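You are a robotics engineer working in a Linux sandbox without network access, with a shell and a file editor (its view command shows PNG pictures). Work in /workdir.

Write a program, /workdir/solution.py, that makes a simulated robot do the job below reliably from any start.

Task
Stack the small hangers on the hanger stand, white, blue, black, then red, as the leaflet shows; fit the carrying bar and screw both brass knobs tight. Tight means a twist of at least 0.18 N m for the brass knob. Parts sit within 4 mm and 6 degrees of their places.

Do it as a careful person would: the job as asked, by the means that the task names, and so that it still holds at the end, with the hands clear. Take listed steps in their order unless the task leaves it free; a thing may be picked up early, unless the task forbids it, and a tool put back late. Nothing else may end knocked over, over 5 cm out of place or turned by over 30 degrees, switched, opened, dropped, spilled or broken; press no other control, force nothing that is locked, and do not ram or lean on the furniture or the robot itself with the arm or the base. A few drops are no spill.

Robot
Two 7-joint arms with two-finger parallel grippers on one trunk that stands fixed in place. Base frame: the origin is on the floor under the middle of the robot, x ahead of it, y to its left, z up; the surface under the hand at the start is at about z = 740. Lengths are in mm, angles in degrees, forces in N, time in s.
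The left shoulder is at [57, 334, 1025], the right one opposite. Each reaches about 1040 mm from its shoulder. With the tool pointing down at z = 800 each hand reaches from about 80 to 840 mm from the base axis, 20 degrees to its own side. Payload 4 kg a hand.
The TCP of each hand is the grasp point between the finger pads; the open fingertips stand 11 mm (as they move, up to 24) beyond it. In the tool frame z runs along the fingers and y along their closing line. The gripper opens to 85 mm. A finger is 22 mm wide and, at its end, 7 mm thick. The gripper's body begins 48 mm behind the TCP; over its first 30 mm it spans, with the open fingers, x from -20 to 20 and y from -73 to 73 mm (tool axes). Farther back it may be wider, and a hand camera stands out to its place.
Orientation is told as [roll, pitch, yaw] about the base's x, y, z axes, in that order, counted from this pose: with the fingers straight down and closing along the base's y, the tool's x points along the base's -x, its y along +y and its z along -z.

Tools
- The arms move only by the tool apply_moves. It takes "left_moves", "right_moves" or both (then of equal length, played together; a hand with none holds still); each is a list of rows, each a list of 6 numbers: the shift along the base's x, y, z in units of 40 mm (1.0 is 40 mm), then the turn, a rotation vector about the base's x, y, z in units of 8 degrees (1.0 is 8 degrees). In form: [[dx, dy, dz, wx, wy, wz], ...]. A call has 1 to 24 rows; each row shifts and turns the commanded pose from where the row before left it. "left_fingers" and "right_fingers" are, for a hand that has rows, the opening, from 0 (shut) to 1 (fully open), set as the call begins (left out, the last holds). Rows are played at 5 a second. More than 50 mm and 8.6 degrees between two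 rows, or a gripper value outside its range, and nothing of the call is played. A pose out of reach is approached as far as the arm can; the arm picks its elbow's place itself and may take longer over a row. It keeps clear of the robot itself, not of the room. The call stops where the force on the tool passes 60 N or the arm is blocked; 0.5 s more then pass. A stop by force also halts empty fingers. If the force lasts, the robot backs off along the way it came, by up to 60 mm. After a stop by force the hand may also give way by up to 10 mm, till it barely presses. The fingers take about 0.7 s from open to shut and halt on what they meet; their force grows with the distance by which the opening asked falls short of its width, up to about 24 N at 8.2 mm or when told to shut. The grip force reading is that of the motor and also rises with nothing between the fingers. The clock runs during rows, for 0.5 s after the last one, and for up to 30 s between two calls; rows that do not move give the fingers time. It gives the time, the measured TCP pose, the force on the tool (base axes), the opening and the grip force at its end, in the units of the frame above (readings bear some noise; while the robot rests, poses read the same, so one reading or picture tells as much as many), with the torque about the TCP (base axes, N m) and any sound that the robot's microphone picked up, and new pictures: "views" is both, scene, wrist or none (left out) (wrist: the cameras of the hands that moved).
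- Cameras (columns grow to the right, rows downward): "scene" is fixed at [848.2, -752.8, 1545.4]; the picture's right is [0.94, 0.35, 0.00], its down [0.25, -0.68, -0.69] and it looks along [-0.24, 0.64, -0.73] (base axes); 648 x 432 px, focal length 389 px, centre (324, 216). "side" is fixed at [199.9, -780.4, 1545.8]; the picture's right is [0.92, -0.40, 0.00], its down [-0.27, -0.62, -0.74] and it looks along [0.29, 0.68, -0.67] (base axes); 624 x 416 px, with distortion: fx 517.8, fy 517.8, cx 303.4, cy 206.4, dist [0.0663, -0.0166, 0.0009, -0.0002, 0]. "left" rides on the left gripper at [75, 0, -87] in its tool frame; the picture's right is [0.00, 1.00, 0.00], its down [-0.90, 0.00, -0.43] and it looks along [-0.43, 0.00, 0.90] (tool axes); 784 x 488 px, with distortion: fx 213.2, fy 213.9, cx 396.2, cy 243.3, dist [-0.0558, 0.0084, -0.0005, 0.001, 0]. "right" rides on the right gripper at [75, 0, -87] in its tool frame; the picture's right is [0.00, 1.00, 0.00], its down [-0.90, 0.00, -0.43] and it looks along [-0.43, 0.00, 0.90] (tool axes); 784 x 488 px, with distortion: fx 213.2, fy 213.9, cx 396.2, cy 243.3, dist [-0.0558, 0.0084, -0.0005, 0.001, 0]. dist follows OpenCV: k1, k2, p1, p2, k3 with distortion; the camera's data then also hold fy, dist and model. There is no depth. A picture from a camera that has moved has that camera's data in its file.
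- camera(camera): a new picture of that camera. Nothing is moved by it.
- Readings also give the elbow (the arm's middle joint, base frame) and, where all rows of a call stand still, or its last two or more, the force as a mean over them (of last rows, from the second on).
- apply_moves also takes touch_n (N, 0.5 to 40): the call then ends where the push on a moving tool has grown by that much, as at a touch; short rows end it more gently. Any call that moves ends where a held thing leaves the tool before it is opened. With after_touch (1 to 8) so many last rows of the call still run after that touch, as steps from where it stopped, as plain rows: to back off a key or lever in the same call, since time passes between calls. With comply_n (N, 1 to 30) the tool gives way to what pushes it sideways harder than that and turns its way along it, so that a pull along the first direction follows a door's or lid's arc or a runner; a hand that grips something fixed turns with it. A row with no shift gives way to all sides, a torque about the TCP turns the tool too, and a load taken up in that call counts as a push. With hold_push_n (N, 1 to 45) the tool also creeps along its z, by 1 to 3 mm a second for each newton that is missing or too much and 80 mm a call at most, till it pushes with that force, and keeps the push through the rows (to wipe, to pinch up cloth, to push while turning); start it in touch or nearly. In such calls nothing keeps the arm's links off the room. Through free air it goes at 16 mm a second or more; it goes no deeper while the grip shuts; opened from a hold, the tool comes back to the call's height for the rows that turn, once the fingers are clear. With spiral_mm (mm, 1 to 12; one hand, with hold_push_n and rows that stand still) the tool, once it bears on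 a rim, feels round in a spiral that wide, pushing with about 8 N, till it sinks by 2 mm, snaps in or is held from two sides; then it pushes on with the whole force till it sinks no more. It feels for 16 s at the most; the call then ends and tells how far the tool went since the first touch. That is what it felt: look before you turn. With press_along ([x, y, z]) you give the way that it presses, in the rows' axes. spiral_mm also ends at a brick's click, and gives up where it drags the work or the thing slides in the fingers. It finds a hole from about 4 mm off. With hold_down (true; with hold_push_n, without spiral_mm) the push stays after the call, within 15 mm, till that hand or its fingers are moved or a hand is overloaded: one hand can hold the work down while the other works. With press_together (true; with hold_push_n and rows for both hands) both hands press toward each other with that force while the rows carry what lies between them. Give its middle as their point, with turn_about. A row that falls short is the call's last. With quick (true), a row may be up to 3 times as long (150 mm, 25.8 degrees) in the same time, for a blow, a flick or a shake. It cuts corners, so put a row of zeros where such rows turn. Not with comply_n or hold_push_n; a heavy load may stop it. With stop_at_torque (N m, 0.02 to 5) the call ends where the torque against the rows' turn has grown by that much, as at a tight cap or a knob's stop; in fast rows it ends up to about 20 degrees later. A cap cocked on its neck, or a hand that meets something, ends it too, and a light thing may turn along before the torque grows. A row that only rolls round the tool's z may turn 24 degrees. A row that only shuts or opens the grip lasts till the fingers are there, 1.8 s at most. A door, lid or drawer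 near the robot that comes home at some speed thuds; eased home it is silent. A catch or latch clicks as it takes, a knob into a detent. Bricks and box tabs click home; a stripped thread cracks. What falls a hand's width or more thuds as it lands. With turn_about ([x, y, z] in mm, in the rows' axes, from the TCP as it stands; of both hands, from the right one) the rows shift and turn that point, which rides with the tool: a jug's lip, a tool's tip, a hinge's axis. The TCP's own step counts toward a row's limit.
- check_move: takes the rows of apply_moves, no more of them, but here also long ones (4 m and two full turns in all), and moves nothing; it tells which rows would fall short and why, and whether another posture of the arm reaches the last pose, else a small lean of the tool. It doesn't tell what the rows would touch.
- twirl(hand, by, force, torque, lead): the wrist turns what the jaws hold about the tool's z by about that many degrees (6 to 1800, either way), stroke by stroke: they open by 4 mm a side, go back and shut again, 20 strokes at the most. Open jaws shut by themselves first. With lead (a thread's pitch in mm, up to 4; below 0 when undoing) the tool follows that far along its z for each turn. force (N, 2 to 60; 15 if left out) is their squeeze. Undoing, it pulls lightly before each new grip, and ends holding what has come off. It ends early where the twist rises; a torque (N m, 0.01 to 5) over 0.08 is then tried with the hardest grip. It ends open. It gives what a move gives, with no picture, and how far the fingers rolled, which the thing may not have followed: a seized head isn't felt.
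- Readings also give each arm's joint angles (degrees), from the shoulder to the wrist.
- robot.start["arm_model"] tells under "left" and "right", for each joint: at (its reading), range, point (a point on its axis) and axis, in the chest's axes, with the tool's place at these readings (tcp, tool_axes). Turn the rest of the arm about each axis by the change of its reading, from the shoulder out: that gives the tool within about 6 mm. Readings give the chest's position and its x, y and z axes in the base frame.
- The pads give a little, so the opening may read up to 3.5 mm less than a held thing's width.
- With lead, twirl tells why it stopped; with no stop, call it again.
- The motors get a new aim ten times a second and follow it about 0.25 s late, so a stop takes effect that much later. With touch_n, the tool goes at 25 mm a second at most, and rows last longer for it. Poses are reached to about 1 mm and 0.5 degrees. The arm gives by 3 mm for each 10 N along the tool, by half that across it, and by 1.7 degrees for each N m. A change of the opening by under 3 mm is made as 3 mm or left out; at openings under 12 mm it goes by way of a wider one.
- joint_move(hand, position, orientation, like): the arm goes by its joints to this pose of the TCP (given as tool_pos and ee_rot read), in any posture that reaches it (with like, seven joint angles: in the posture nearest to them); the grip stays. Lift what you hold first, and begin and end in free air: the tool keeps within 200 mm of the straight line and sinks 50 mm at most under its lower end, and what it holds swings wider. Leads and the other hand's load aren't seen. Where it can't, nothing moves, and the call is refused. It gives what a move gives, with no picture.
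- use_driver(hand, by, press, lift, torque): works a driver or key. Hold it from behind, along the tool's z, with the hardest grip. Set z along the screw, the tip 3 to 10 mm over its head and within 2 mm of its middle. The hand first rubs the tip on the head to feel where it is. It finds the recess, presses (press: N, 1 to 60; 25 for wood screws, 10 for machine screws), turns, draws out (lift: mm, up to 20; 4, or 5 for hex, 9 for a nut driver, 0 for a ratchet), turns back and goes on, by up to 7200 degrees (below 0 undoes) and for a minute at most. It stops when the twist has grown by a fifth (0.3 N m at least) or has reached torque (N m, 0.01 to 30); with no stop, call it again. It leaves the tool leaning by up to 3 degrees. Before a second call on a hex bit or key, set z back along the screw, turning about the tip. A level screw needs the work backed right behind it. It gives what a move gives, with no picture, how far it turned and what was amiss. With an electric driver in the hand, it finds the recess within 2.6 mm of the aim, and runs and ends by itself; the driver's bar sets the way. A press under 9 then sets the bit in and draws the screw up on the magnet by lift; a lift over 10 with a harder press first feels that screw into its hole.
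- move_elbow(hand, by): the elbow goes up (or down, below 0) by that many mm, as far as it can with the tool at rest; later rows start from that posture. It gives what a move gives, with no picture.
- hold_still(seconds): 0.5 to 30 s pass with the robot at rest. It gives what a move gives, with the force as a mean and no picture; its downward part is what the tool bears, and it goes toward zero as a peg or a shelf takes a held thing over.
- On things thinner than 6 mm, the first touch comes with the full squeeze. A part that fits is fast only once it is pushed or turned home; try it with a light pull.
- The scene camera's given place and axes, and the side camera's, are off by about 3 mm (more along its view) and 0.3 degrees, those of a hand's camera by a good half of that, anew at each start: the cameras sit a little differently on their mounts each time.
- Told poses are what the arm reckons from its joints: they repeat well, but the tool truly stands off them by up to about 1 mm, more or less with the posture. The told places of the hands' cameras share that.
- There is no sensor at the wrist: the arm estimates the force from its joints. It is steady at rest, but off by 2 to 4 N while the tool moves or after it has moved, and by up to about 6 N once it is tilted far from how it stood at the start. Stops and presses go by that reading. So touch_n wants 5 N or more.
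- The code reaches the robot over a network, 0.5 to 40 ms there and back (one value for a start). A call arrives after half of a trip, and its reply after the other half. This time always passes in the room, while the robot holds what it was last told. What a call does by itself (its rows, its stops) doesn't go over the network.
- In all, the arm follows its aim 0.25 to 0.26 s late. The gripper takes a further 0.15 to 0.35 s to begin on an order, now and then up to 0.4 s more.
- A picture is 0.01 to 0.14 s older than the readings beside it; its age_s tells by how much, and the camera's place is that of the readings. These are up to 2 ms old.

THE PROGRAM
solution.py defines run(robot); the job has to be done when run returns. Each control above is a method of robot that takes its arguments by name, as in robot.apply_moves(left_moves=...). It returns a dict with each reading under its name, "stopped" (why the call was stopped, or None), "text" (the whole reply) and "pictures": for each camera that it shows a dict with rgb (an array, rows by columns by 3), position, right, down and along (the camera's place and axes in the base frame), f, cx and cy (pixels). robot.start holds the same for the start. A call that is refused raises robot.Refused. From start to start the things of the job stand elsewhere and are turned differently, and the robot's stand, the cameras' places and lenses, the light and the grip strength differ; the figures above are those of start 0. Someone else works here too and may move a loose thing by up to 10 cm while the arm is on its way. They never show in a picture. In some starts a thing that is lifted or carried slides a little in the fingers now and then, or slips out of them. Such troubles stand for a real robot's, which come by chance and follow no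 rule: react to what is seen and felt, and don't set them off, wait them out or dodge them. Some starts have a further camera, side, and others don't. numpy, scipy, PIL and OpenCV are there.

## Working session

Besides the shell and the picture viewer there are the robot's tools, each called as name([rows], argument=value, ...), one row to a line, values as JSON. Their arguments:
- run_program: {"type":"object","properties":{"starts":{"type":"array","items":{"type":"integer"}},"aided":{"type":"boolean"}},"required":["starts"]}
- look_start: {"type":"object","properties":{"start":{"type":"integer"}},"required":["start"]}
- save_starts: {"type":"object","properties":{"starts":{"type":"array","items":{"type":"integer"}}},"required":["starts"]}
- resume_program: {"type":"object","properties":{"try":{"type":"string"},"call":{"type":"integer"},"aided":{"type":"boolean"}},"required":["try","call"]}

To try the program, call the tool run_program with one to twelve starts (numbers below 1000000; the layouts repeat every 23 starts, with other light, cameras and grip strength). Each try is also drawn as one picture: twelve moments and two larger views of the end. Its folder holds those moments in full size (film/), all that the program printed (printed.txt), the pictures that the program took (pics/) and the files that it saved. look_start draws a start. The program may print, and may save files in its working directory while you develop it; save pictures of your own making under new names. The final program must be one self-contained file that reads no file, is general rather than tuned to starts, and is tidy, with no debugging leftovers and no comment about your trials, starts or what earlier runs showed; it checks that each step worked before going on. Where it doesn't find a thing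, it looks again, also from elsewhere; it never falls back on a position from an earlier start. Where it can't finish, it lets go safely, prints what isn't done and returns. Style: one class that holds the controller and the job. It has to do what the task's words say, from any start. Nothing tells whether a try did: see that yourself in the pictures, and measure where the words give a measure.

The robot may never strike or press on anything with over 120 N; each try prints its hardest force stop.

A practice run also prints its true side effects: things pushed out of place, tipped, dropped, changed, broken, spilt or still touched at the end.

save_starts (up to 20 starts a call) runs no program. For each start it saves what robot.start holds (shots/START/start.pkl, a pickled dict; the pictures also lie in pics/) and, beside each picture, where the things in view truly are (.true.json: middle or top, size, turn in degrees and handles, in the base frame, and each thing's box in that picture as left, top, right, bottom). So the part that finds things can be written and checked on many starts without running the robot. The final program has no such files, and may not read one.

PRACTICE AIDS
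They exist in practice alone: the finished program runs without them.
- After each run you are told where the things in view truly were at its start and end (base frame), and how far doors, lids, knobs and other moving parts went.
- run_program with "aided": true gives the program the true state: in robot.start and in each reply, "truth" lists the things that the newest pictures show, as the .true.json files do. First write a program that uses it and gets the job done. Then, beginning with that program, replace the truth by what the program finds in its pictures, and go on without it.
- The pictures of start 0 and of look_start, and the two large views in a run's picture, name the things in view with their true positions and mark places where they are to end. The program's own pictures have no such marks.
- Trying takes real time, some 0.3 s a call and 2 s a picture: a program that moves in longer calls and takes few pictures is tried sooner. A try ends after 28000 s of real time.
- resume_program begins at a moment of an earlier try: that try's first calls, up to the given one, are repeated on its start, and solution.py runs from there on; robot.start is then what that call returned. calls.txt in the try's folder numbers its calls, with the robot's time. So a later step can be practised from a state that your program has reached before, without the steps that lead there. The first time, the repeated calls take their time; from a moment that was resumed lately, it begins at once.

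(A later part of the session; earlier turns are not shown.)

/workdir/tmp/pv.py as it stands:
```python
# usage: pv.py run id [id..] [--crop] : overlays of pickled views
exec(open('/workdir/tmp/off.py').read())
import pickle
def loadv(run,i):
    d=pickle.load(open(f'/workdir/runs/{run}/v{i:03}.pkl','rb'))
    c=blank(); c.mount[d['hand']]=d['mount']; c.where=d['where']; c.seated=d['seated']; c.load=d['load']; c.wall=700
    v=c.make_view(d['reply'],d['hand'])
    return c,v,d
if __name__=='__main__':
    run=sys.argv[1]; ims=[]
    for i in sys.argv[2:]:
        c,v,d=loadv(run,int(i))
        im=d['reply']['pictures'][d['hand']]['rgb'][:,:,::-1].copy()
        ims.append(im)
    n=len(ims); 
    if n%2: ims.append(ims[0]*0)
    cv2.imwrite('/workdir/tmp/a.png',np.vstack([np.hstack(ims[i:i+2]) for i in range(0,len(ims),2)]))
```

run_program(starts=[70,71,72,73,74,75,76,77,78,79,80,86])

```text
start 70: the program ran to its end; ended at 1372 s after 361 calls; force stops 0; side effects: none; picture: runs/051_start70/film.png
truly, at the start (base frame, mm): hanger stand middle [548.0, -35.0, 800.0], turned 178.0 degrees; small hanger middle [450.0, -203.0, 745.0], turned -178.0 degrees; small hanger middle [748.0, 355.0, 745.0], turned -90.0 degrees; small hanger middle [494.0, 293.0, 745.0], turned -62.0 degrees; small hanger middle [731.0, -282.0, 745.0], turned -89.0 degrees; carrying bar middle [771.0, 51.0, 746.0], turned -91.0 degrees; brass knob middle [544.0, 83.0, 751.0], turned -69.0 degrees; brass knob middle [570.0, -385.0, 751.0], turned 107.0 degrees
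truly, at the end (base frame, mm): hanger stand middle [548.0, -34.0, 800.0], turned 177.0 degrees; small hanger middle [547.0, -68.0, 765.0], turned 177.0 degrees; small hanger middle [547.0, -67.0, 775.0], turned 178.0 degrees; small hanger middle [545.0, -65.0, 785.0], turned 177.0 degrees; small hanger middle [547.0, -68.0, 795.0], turned 177.0 degrees; carrying bar middle [550.0, -6.0, 841.0], turned -3.0 degrees; brass knob middle [428.0, 0.0, 859.0], turned -53.0 degrees; brass knob middle [671.0, -11.0, 859.0], turned -133.0 degrees; drying rod middle [544.0, -658.0, 763.0], turned -90.0 degrees
At 87 s: the fingers met something over the blue.
All parts are seated and both knobs are tight.

start 71: the program ran to its end; ended at 792 s after 240 calls; force stops 0; side effects: none; picture: runs/051_start71/film.png
truly, at the start (base frame, mm): hanger stand middle [638.0, 40.0, 800.0], turned -90.0 degrees; small hanger middle [411.0, -214.0, 745.0], turned 164.0 degrees; small hanger middle [734.0, 366.0, 745.0], turned -85.0 degrees; small hanger middle [426.0, 366.0, 745.0], turned -177.0 degrees; small hanger middle [771.0, -375.0, 745.0], turned -119.0 degrees; carrying bar middle [755.0, 61.0, 746.0], turned -89.0 degrees; brass knob middle [694.0, -161.0, 751.0], turned 6.0 degrees; brass knob middle [526.0, -23.0, 751.0], turned -2.0 degrees
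truly, at the end (base frame, mm): hanger stand middle [637.0, 40.0, 800.0], turned -90.0 degrees; small hanger middle [669.0, 42.0, 765.0], turned -89.0 degrees; small hanger middle [668.0, 42.0, 775.0], turned -89.0 degrees; small hanger middle [668.0, 41.0, 785.0], turned -89.0 degrees; small hanger middle [669.0, 41.0, 795.0], turned -90.0 degrees; carrying bar middle [611.0, 41.0, 841.0], turned -90.0 degrees; brass knob middle [610.0, -82.0, 859.0], turned 156.0 degrees; brass knob middle [608.0, 162.0, 859.0], turned 16.0 degrees; drying rod middle [542.0, -635.0, 763.0], turned -96.0 degrees
All parts are seated and both knobs are tight.

start 72: the program ran to its end; ended at 1345 s after 581 calls; force stops 0; side effects: none; picture: runs/051_start72/film.png
truly, at the start (base frame, mm): hanger stand middle [599.0, 137.0, 800.0], turned -88.0 degrees; small hanger middle [492.0, -204.0, 745.0], turned -14.0 degrees; small hanger middle [751.0, 465.0, 745.0], turned -91.0 degrees; small hanger middle [479.0, 526.0, 745.0], turned -51.0 degrees; small hanger middle [751.0, -227.0, 745.0], turned -90.0 degrees; carrying bar middle [810.0, 130.0, 746.0], turned -90.0 degrees; brass knob middle [730.0, 170.0, 751.0], turned 106.0 degrees; brass knob middle [446.0, 127.0, 751.0], turned 135.0 degrees
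truly, at the end (base frame, mm): hanger stand middle [598.0, 136.0, 800.0], turned -87.0 degrees; small hanger middle [632.0, 139.0, 765.0], turned -87.0 degrees; small hanger middle [631.0, 137.0, 775.0], turned -87.0 degrees; small hanger middle [629.0, 137.0, 785.0], turned -88.0 degrees; small hanger middle [629.0, 136.0, 795.0], turned -88.0 degrees; carrying bar middle [571.0, 135.0, 841.0], turned 92.0 degrees; brass knob middle [575.0, 13.0, 859.0], turned 148.0 degrees; brass knob middle [565.0, 257.0, 859.0], turned 171.0 degrees; drying rod middle [544.0, -558.0, 763.0], turned -90.0 degrees; drying rod middle [578.0, -558.0, 763.0], turned -90.0 degrees
At 274 s: the left arm stopped: stopped in row 8 (left hand): the held thing left the tool; the commanded pose is now the measured one.
At 426 s: the right arm stopped: stopped in row 7 (right hand): the held thing left the tool; the commanded pose is now the measured one.
At 598 s: the right arm stopped: stopped in row 7 (right hand): the held thing left the tool; the commanded pose is now the measured one.
All parts are seated and both knobs are tight.

start 73: the program ran to its end; ended at 1524 s after 469 calls; force stops 0; side effects: none; picture: runs/051_start73/film.png
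truly, at the start (base frame, mm): hanger stand middle [660.0, 35.0, 800.0], turned -86.0 degrees; small hanger middle [482.0, -353.0, 745.0], turned 100.0 degrees; small hanger middle [759.0, 365.0, 745.0], turned -94.0 degrees; small hanger middle [401.0, 225.0, 745.0], turned 97.0 degrees; small hanger middle [770.0, -294.0, 745.0], turned -94.0 degrees; carrying bar middle [811.0, 44.0, 746.0], turned -96.0 degrees; brass knob middle [454.0, -5.0, 751.0], turned -131.0 degrees; brass knob middle [518.0, -72.0, 751.0], turned -113.0 degrees
truly, at the end (base frame, mm): hanger stand middle [659.0, 36.0, 800.0], turned -88.0 degrees; small hanger middle [692.0, 36.0, 765.0], turned -88.0 degrees; small hanger middle [692.0, 38.0, 775.0], turned -88.0 degrees; small hanger middle [691.0, 37.0, 785.0], turned -88.0 degrees; small hanger middle [692.0, 37.0, 795.0], turned -88.0 degrees; carrying bar middle [631.0, 35.0, 841.0], turned -89.0 degrees; brass knob middle [628.0, 157.0, 859.0], turned -130.0 degrees; brass knob middle [635.0, -87.0, 859.0], turned -78.0 degrees; drying rod middle [544.0, -658.0, 763.0], turned -90.0 degrees
At 205 s: the right arm stopped: stopped in row 7 (right hand): the held thing left the tool; the commanded pose is now the measured one.
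At 397 s: the right arm stopped: stopped in row 7 (right hand): the held thing left the tool; the commanded pose is now the measured one.
All parts are seated and both knobs are tight.

start 74: the program ran to its end; ended at 1088 s after 264 calls; force stops 0; side effects: none; picture: runs/051_start74/film.png
truly, at the start (base frame, mm): hanger stand middle [625.0, -41.0, 800.0], turned -92.0 degrees; small hanger middle [446.0, -352.0, 745.0], turned 161.0 degrees; small hanger middle [762.0, 360.0, 745.0], turned 108.0 degrees; small hanger middle [352.0, 187.0, 745.0], turned 94.0 degrees; small hanger middle [723.0, -422.0, 745.0], turned -102.0 degrees; carrying bar middle [743.0, -7.0, 746.0], turned -101.0 degrees; brass knob middle [516.0, 94.0, 751.0], turned 102.0 degrees; brass knob middle [425.0, -39.0, 751.0], turned -154.0 degrees
truly, at the end (base frame, mm): hanger stand middle [623.0, -40.0, 800.0], turned -93.0 degrees; small hanger middle [657.0, -43.0, 765.0], turned -93.0 degrees; small hanger middle [656.0, -42.0, 775.0], turned -92.0 degrees; small hanger middle [656.0, -43.0, 785.0], turned -93.0 degrees; small hanger middle [656.0, -43.0, 795.0], turned -93.0 degrees; carrying bar middle [596.0, -38.0, 841.0], turned -92.0 degrees; brass knob middle [601.0, 83.0, 859.0], turned -47.0 degrees; brass knob middle [590.0, -161.0, 859.0], turned -64.0 degrees
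All parts are seated and both knobs are tight.

start 75: the program ran to its end; ended at 859 s after 281 calls; force stops 0; side effects: none; picture: runs/051_start75/film.png
truly, at the start (base frame, mm): hanger stand middle [672.0, 113.0, 800.0], turned -87.0 degrees; small hanger middle [545.0, -298.0, 745.0], turned 90.0 degrees; small hanger middle [788.0, 454.0, 745.0], turned -40.0 degrees; small hanger middle [455.0, 415.0, 745.0], turned 80.0 degrees; small hanger middle [748.0, -241.0, 745.0], turned -84.0 degrees; carrying bar middle [818.0, 69.0, 746.0], turned -91.0 degrees; brass knob middle [423.0, -30.0, 751.0], turned 143.0 degrees; brass knob middle [406.0, -126.0, 751.0], turned -50.0 degrees
truly, at the end (base frame, mm): hanger stand middle [672.0, 113.0, 800.0], turned -88.0 degrees; small hanger middle [706.0, 114.0, 765.0], turned -88.0 degrees; small hanger middle [706.0, 115.0, 775.0], turned -88.0 degrees; small hanger middle [705.0, 114.0, 785.0], turned -88.0 degrees; small hanger middle [705.0, 114.0, 795.0], turned -88.0 degrees; carrying bar middle [645.0, 112.0, 841.0], turned -88.0 degrees; brass knob middle [639.0, 233.0, 859.0], turned 88.0 degrees; brass knob middle [649.0, -10.0, 859.0], turned 0.0 degrees; drying rod middle [544.0, -608.0, 763.0], turned -90.0 degrees; drying rod middle [578.0, -608.0, 763.0], turned -90.0 degrees
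All parts are seated and both knobs are tight.

start 76: the program ran to its end; ended at 916 s after 318 calls; force stops 0; side effects: none; picture: runs/051_start76/film.png
truly, at the start (base frame, mm): hanger stand middle [682.0, 35.0, 800.0], turned -89.0 degrees; small hanger middle [473.0, -389.0, 745.0], turned -159.0 degrees; small hanger middle [797.0, 355.0, 745.0], turned -90.0 degrees; small hanger middle [455.0, 400.0, 745.0], turned 9.0 degrees; small hanger middle [791.0, -276.0, 745.0], turned -95.0 degrees; carrying bar middle [865.0, 27.0, 746.0], turned -89.0 degrees; brass knob middle [527.0, 159.0, 751.0], turned 78.0 degrees; brass knob middle [817.0, 6.0, 751.0], turned -106.0 degrees
truly, at the end (base frame, mm): hanger stand middle [682.0, 35.0, 800.0], turned -89.0 degrees; small hanger middle [716.0, 36.0, 765.0], turned -89.0 degrees; small hanger middle [715.0, 35.0, 775.0], turned -89.0 degrees; small hanger middle [713.0, 35.0, 785.0], turned -89.0 degrees; small hanger middle [714.0, 36.0, 795.0], turned -89.0 degrees; carrying bar middle [654.0, 35.0, 841.0], turned -89.0 degrees; brass knob middle [652.0, 157.0, 859.0], turned -7.0 degrees; brass knob middle [656.0, -87.0, 859.0], turned 5.0 degrees
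All parts are seated and both knobs are tight.

start 77: the program ran to its end; ended at 1211 s after 487 calls; force stops 0; side effects: none; picture: runs/051_start77/film.png
truly, at the start (base frame, mm): hanger stand middle [580.0, 111.0, 800.0], turned 4.0 degrees; small hanger middle [538.0, -168.0, 745.0], turned 80.0 degrees; small hanger middle [764.0, 448.0, 745.0], turned -92.0 degrees; small hanger middle [503.0, 439.0, 745.0], turned -102.0 degrees; small hanger middle [750.0, -237.0, 745.0], turned -82.0 degrees; carrying bar middle [816.0, 78.0, 746.0], turned -97.0 degrees; brass knob middle [448.0, 246.0, 751.0], turned 171.0 degrees; brass knob middle [698.0, -43.0, 751.0], turned 74.0 degrees
truly, at the end (base frame, mm): hanger stand middle [580.0, 110.0, 800.0], turned 4.0 degrees; small hanger middle [578.0, 144.0, 765.0], turned 4.0 degrees; small hanger middle [578.0, 144.0, 775.0], turned 4.0 degrees; small hanger middle [577.0, 143.0, 785.0], turned 4.0 degrees; small hanger middle [576.0, 143.0, 795.0], turned 4.0 degrees; carrying bar middle [583.0, 82.0, 841.0], turned 4.0 degrees; brass knob middle [703.0, 91.0, 859.0], turned 177.0 degrees; brass knob middle [460.0, 74.0, 859.0], turned -97.0 degrees; drying rod middle [544.0, -608.0, 763.0], turned -90.0 degrees; drying rod middle [578.0, -608.0, 763.0], turned -90.0 degrees
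At 200 s: the right arm stopped: stopped in row 8 (right hand): the held thing left the tool; the commanded pose is now the measured one.
At 339 s: the right arm stopped: stopped in row 5 (right hand): the held thing left the tool; the commanded pose is now the measured one.
At 414 s: the left arm stopped: stopped in row 9 (left hand): the held thing left the tool; the commanded pose is now the measured one.
All parts are seated and both knobs are tight.

start 78: the program ran to its end; ended at 1321 s after 434 calls; force stops 0; side effects: none; picture: runs/051_start78/film.png
truly, at the start (base frame, mm): hanger stand middle [584.0, 58.0, 800.0], turned -88.0 degrees; small hanger middle [538.0, -279.0, 745.0], turned 72.0 degrees; small hanger middle [804.0, 370.0, 745.0], turned -88.0 degrees; small hanger middle [536.0, 394.0, 745.0], turned 87.0 degrees; small hanger middle [752.0, -237.0, 745.0], turned -90.0 degrees; carrying bar middle [768.0, 72.0, 746.0], turned -76.0 degrees; brass knob middle [468.0, -30.0, 751.0], turned 54.0 degrees; brass knob middle [475.0, 118.0, 751.0], turned -13.0 degrees
truly, at the end (base frame, mm): hanger stand middle [582.0, 58.0, 800.0], turned -89.0 degrees; small hanger middle [616.0, 59.0, 765.0], turned -89.0 degrees; small hanger middle [616.0, 59.0, 775.0], turned -89.0 degrees; small hanger middle [615.0, 59.0, 785.0], turned -89.0 degrees; small hanger middle [615.0, 59.0, 795.0], turned -89.0 degrees; carrying bar middle [555.0, 57.0, 841.0], turned -89.0 degrees; brass knob middle [556.0, -64.0, 859.0], turned 39.0 degrees; brass knob middle [552.0, 180.0, 859.0], turned 104.0 degrees; drying rod middle [544.0, -608.0, 763.0], turned -90.0 degrees; drying rod middle [578.0, -608.0, 763.0],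 turned -90.0 degrees
At 730 s: the right arm stopped: stopped in row 4 (right hand): the held thing left the tool; the commanded pose is now the measured one.
All parts are seated and both knobs are tight.

start 79: the program ran to its end; ended at 821 s after 263 calls; force stops 0; side effects: none; picture: runs/051_start79/film.png
truly, at the start (base frame, mm): hanger stand middle [687.0, -65.0, 800.0], turned -90.0 degrees; small hanger middle [507.0, -323.0, 745.0], turned -84.0 degrees; small hanger middle [759.0, 262.0, 745.0], turned -90.0 degrees; small hanger middle [505.0, 231.0, 745.0], turned 5.0 degrees; small hanger middle [724.0, -390.0, 745.0], turned -98.0 degrees; carrying bar middle [810.0, -51.0, 746.0], turned -94.0 degrees; brass knob middle [379.0, -172.0, 751.0], turned 9.0 degrees; brass knob middle [463.0, 35.0, 751.0], turned -35.0 degrees
truly, at the end (base frame, mm): hanger stand middle [687.0, -64.0, 800.0], turned -90.0 degrees; small hanger middle [720.0, -64.0, 765.0], turned -90.0 degrees; small hanger middle [720.0, -65.0, 775.0], turned -90.0 degrees; small hanger middle [719.0, -66.0, 785.0], turned -90.0 degrees; small hanger middle [720.0, -65.0, 795.0], turned -90.0 degrees; carrying bar middle [659.0, -64.0, 841.0], turned -89.0 degrees; brass knob middle [659.0, -186.0, 859.0], turned 179.0 degrees; brass knob middle [658.0, 58.0, 859.0], turned -152.0 degrees
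All parts are seated and both knobs are tight.

start 80: the program ran to its end; ended at 1019 s after 314 calls; force stops 0; side effects: none; picture: runs/051_start80/film.png
truly, at the start (base frame, mm): hanger stand middle [672.0, 7.0, 800.0], turned -88.0 degrees; small hanger middle [463.0, -309.0, 745.0], turned 131.0 degrees; small hanger middle [792.0, 364.0, 745.0], turned -86.0 degrees; small hanger middle [441.0, 412.0, 745.0], turned 51.0 degrees; small hanger middle [736.0, -325.0, 745.0], turned -81.0 degrees; carrying bar middle [789.0, 18.0, 746.0], turned -98.0 degrees; brass knob middle [638.0, 209.0, 751.0], turned -179.0 degrees; brass knob middle [346.0, 75.0, 751.0], turned -38.0 degrees
truly, at the end (base frame, mm): hanger stand middle [671.0, 8.0, 800.0], turned -89.0 degrees; small hanger middle [705.0, 9.0, 765.0], turned -89.0 degrees; small hanger middle [705.0, 8.0, 775.0], turned -89.0 degrees; small hanger middle [705.0, 8.0, 785.0], turned -89.0 degrees; small hanger middle [704.0, 9.0, 795.0], turned -89.0 degrees; carrying bar middle [644.0, 8.0, 841.0], turned -89.0 degrees; brass knob middle [641.0, 129.0, 859.0], turned 110.0 degrees; brass knob middle [645.0, -115.0, 859.0], turned 70.0 degrees; drying rod middle [544.0, -658.0, 763.0], turned -90.0 degrees
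At 144 s: the fingers did not close on the black.
All parts are seated and both knobs are tight.

start 86: the program ran to its end; ended at 984 s after 361 calls; force stops 0; side effects: none; picture: runs/051_start86/film.png
truly, at the start (base frame, mm): hanger stand middle [690.0, -3.0, 800.0], turned -94.0 degrees; small hanger middle [579.0, -319.0, 745.0], turned -88.0 degrees; small hanger middle [778.0, 313.0, 745.0], turned -98.0 degrees; small hanger middle [426.0, 332.0, 745.0], turned 7.0 degrees; small hanger middle [802.0, -365.0, 745.0], turned -72.0 degrees; carrying bar middle [857.0, -13.0, 746.0], turned -87.0 degrees; brass knob middle [569.0, 21.0, 751.0], turned -39.0 degrees; brass knob middle [368.0, -162.0, 751.0], turned 38.0 degrees
truly, at the end (base frame, mm): hanger stand middle [689.0, -3.0, 800.0], turned -94.0 degrees; small hanger middle [722.0, -6.0, 765.0], turned -94.0 degrees; small hanger middle [722.0, -6.0, 775.0], turned -94.0 degrees; small hanger middle [723.0, -6.0, 785.0], turned -94.0 degrees; small hanger middle [723.0, -5.0, 795.0], turned -94.0 degrees; carrying bar middle [662.0, 0.0, 841.0], turned -94.0 degrees; brass knob middle [670.0, 120.0, 859.0], turned -24.0 degrees; brass knob middle [653.0, -123.0, 859.0], turned -175.0 degrees
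At 247 s: the bar is not where it was.
All parts are seated and both knobs are tight.
```

```bash
cd /workdir; cp solution.py solution_051.py; rm -rf src_bak8; cp -r src src_bak8; ls runs/051_start70 runs/051_start70/film; ls runs/051_start70/pics | tail -4; for s in 70 71 72 73 74 75 76 77 78 79 80 86; do echo -n "$s:$(grep -c twirl runs/051_start$s/calls.txt) "; done
```

```text
runs/051_start70:
calls.txt
film
film.png
pics
printed.txt
solution.py

runs/051_start70/film:
00_0s.png
01_39s.png
02_77s.png
03_98s.png
04_161s.png
05_227s.png
06_321s.png
07_443s.png
08_789s.png
09_992s.png
10_1208s.png
11_1372s.png
373_left.json
373_left.png
405_left.json
405_left.png
70:20 71:12 72:12 73:19 74:17 75:12 76:12 77:12 78:15 79:12 80:14 86:12 
```

View /workdir/runs/051_start70/film.png

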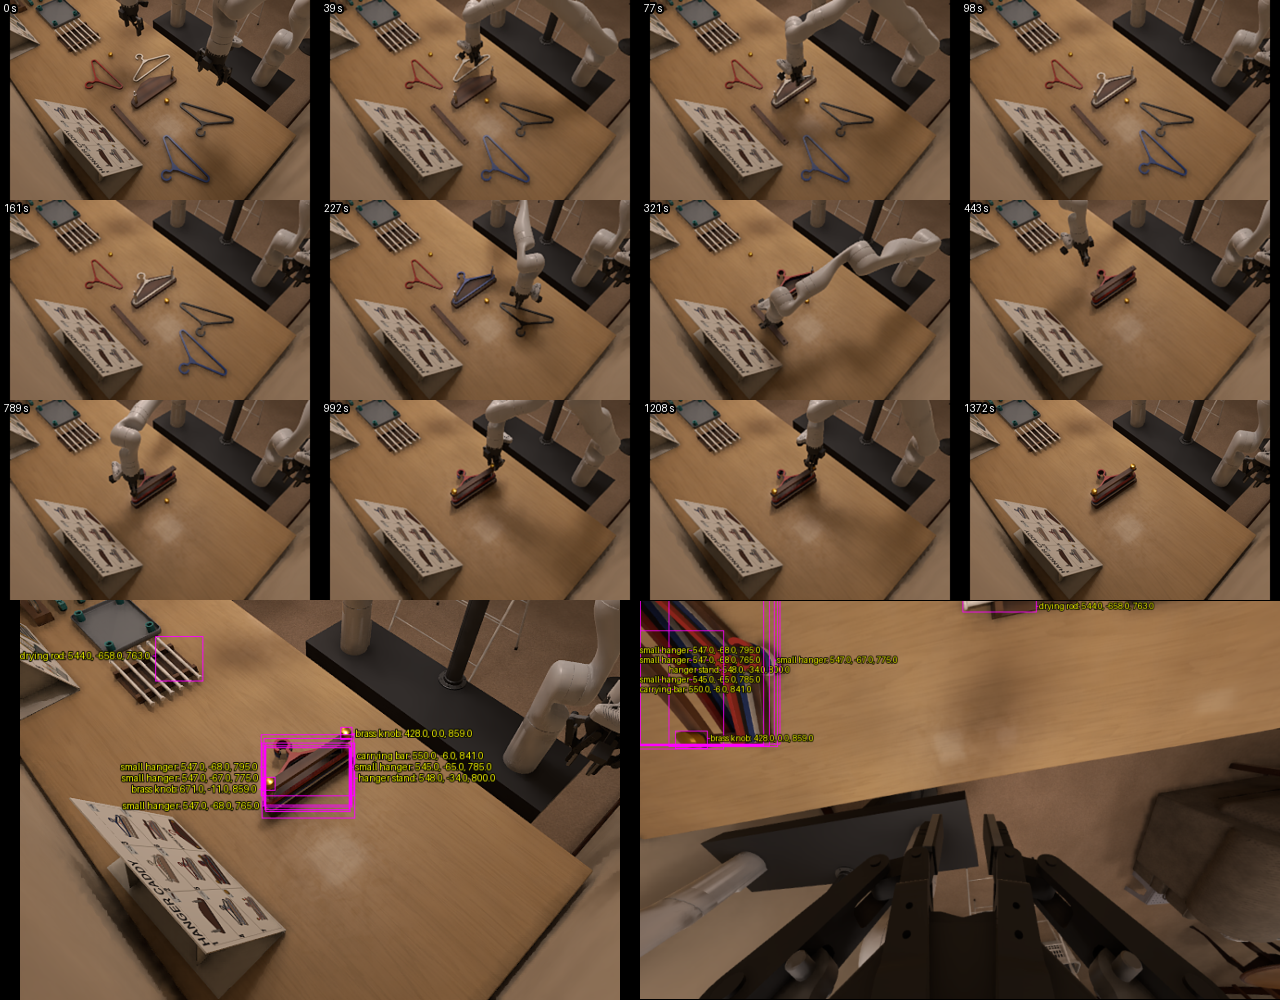

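```bash
cd /workdir; python3 - <<'E'
import glob,json,re
import numpy as np, cv2
from PIL import Image, ImageDraw
ends={70:(548,-34),71:(637,40),72:(598,136),73:(659,36),74:(623,-40),75:(672,113),76:(682,35),77:(580,110),78:(582,58),79:(687,-64),80:(671,8),86:(689,-3)}
tiles=[]
for s in ends:
    fs=sorted(glob.glob(f'runs/051_start{s}/pics/*_left.png')+glob.glob(f'runs/051_start{s}/pics/*_right.png'),key=lambda f:int(re.search(r'/(\d+)_[lr]',f).group(1)))
    im=Image.open(fs[-1]).convert('RGB').resize((470,293))
    a=np.asarray(im).astype(float); a=255*(a/255)**.7
    im=Image.fromarray(a.astype('uint8')); ImageDraw.Draw(im).text((4,4),f'{s} {fs[-1].split("/")[-1]}',fill=(255,255,0)); tiles.append(np.asarray(im))
Image.fromarray(np.vstack([np.hstack(tiles[i:i+3]) for i in range(0,12,3)])).save('tmp/a.png')
E
```

```text
(no output)
```

View /workdir/tmp/a.png

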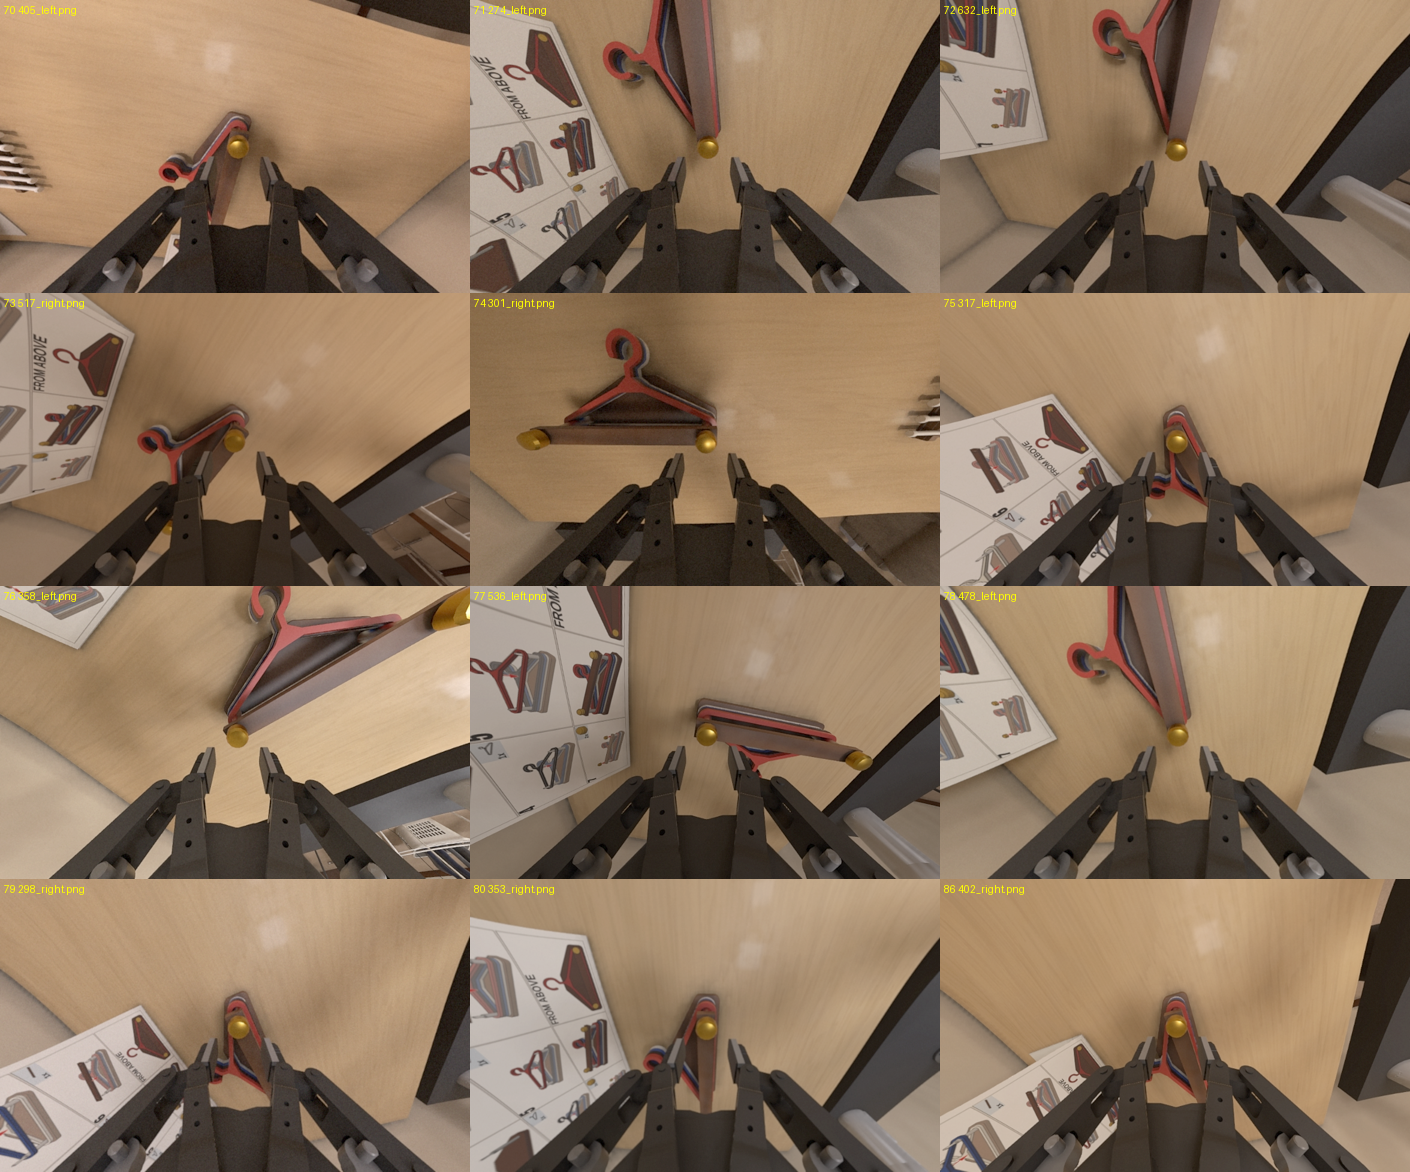

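```bash
cd /workdir; python3 - <<'E'
import glob,json,re
import numpy as np
from PIL import Image, ImageDraw
rows=[]
for s,t in ((70,87),(80,144),(86,247)):
    fs=sorted(glob.glob(f'runs/051_start{s}/pics/*_left.png')+glob.glob(f'runs/051_start{s}/pics/*_right.png'),key=lambda f:int(re.search(r'/(\d+)_[lr]',f).group(1)))
    J=[json.load(open(f[:-4]+'.json')) for f in fs]
    if s==70: print(J[5].keys())
    calls=[l.split() for l in open(f'runs/051_start{s}/calls.txt')]
    n=[int(c[0]) for c in calls if c[0].isdigit() and float(c[1])<=t+.6][-1]
    print(s,n,[re.search(r'/(\d+)_[lr]',f).group(1) for f in fs][:45])
    print(' '.join(f'{c[0]}:{c[1]}' for c in calls[max(0,n-14):n+3]))
E
cat tmp/u10.py; ls runs/051_start86/film runs/051_start80/film
```

```text
dict_keys(['position', 'right', 'down', 'along', 'f', 'cx', 'cy', 'fy', 'dist', 'model', 'age_s'])
70 54 ['000', '000', '003', '006', '016', '020', '032', '039', '043', '047', '052', '058', '064', '085', '088', '099', '103', '113', '120', '126', '129', '134', '139', '148', '155', '160', '164', '168', '173', '177', '184', '188', '191', '196', '200', '209', '216', '221', '224', '229', '230', '234', '237', '242', '243']
41:65.0 42:65.8 43:71.2 44:72.4 45:74.3 46:75.8 47:76.6 48:77.5 49:79.7 50:81.6 51:82.3 52:84.2 53:85.1 54:87.2 55:88.9 56:90.6 57:90.7
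80 87 ['000', '000', '004', '008', '016', '020', '032', '040', '046', '050', '055', '061', '070', '078', '084', '088', '093', '098', '104', '125', '128', '138', '142', '152', '159', '164', '168', '172', '177', '185', '191', '197', '200', '204', '209', '216', '223', '226', '229', '234', '236', '239', '247', '253', '256']
74:119.4 75:124.7 76:126.6 77:128.1 78:128.8 79:129.8 80:132.1 81:134.3 82:136.4 83:137.1 84:138.8 85:139.7 86:141.8 87:143.8 88:145.7 89:147.4 90:147.5
86 151 ['000', '000', '004', '008', '016', '020', '033', '040', '046', '049', '054', '059', '068', '075', '082', '085', '090', '095', '106', '113', '119', '123', '128', '133', '140', '147', '152', '156', '160', '165', '174', '182', '198', '202', '211', '215', '226', '235', '243', '249', '253', '257', '261', '263', '266']
138:226.7 139:229.1 140:229.2 141:231.8 142:233.9 143:236.0 144:236.7 145:238.4 146:239.3 147:241.0 148:243.7 149:245.2 150:246.5 151:247.2 152:252.6 153:254.3 154:254.3
import sys; A=sys.argv[1:]; sys.argv=sys.argv[:1]; __name__='x'
exec(open('/workdir/tmp/pv.py').read())
import json,re,os
run=A[0]; t0,t1=float(A[1]),float(A[2])
T={int(l.split()[0]):float(l.split()[1]) for l in open(f'/workdir/runs/{run}/calls.txt') if re.match(r'\d+ ',l)}
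ims=[]; c=blank()
for f in sorted(glob.glob(f'/workdir/runs/{run}/pics/*.png'),key=lambda f:int(os.path.basename(f).split('_')[0])):
    n,h=os.path.basename(f)[:-4].split('_'); 
    if h not in HANDS: continue
    p=json.load(open(f[:-4]+'.json')); t=p.get('time',p.get('t'))
    if not t0<=int(n)<=t1: continue
    tool=c.camera_frame(p)@np.linalg.inv(c.mount[h]); print(n,h,t,c.poses_of(tool)[0].round(0))
    im=cv2.resize(cv2.imread(f),(392,244)); cv2.putText(im,f'{n} {h}',(5,18),0,.6,(0,255,255),2); ims.append(im)
while len(ims)%4: ims.append(ims[0]*0)
cv2.imwrite('/workdir/tmp/a.png',np.vstack([np.hstack(ims[i:i+4]) for i in range(0,min(len(ims),20),4)]))
runs/051_start80/film:
00_0s.png
01_24s.png
02_64s.png
03_86s.png
04_112s.png
05_161s.png
06_227s.png
07_322s.png
08_402s.png
09_655s.png
10_960s.png
11_1019s.png

runs/051_start86/film:
00_0s.png
01_36s.png
02_61s.png
03_103s.png
04_132s.png
05_185s.png
06_232s.png
07_333s.png
08_414s.png
09_703s.png
10_871s.png
11_984s.png
```

```bash
cd /workdir; python3 - <<'E'
import glob
import numpy as np
from PIL import Image, ImageDraw
sel={70:(52,58,64,85),80:(88,93,98,104),86:(156,160,165,174)}
tiles=[]
for s,ns in sel.items():
    for n in ns:
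        f=[f for f in glob.glob(f'runs/051_start{s}/pics/{n:03}_*.png')][0]
        im=Image.open(f).convert('RGB').resize((440,274)); a=255*(np.asarray(im)/255)**.7
        im=Image.fromarray(a.astype('uint8')); ImageDraw.Draw(im).text((4,4),f'{s} {f.split("/")[-1]}',fill=(255,255,0)); tiles.append(np.asarray(im))
Image.fromarray(np.vstack([np.hstack(tiles[i:i+4]) for i in range(0,12,4)])).save('tmp/a.png')
E
sed -n 125,160p runs/051_start86/calls.txt | cut -c1-100 | tr '\n' ';'
```

```text
125 202.5 s apply_moves;126 204.4 s check_move;127 205.9 s apply_moves;128 206.6 s apply_moves;129 209.7 s apply_moves;130 210.6 s apply_moves;131 213.8 s apply_moves;132 214.6 s apply_moves;133 218.9 s apply_moves;134 221.0 s apply_moves;135 222.3 s apply_moves;136 223.0 s apply_moves;137 224.4 s check_move;138 226.7 s apply_moves;139 229.1 s apply_moves;140 229.2 s check_move;141 231.8 s apply_moves;142 233.9 s apply_moves;143 236.0 s apply_moves;144 236.7 s apply_moves;145 238.4 s apply_moves;146 239.3 s apply_moves;147 241.0 s apply_moves;148 243.7 s apply_moves;149 245.2 s apply_moves;150 246.5 s apply_moves;151 247.2 s apply_moves;152 252.6 s apply_moves;153 254.3 s apply_moves;154 254.3 s check_move;155 256.2 s apply_moves;156 258.2 s apply_moves;157 260.1 s apply_moves;158 261.6 s apply_moves;159 262.3 s apply_moves;160 262.3 s check_move;
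```

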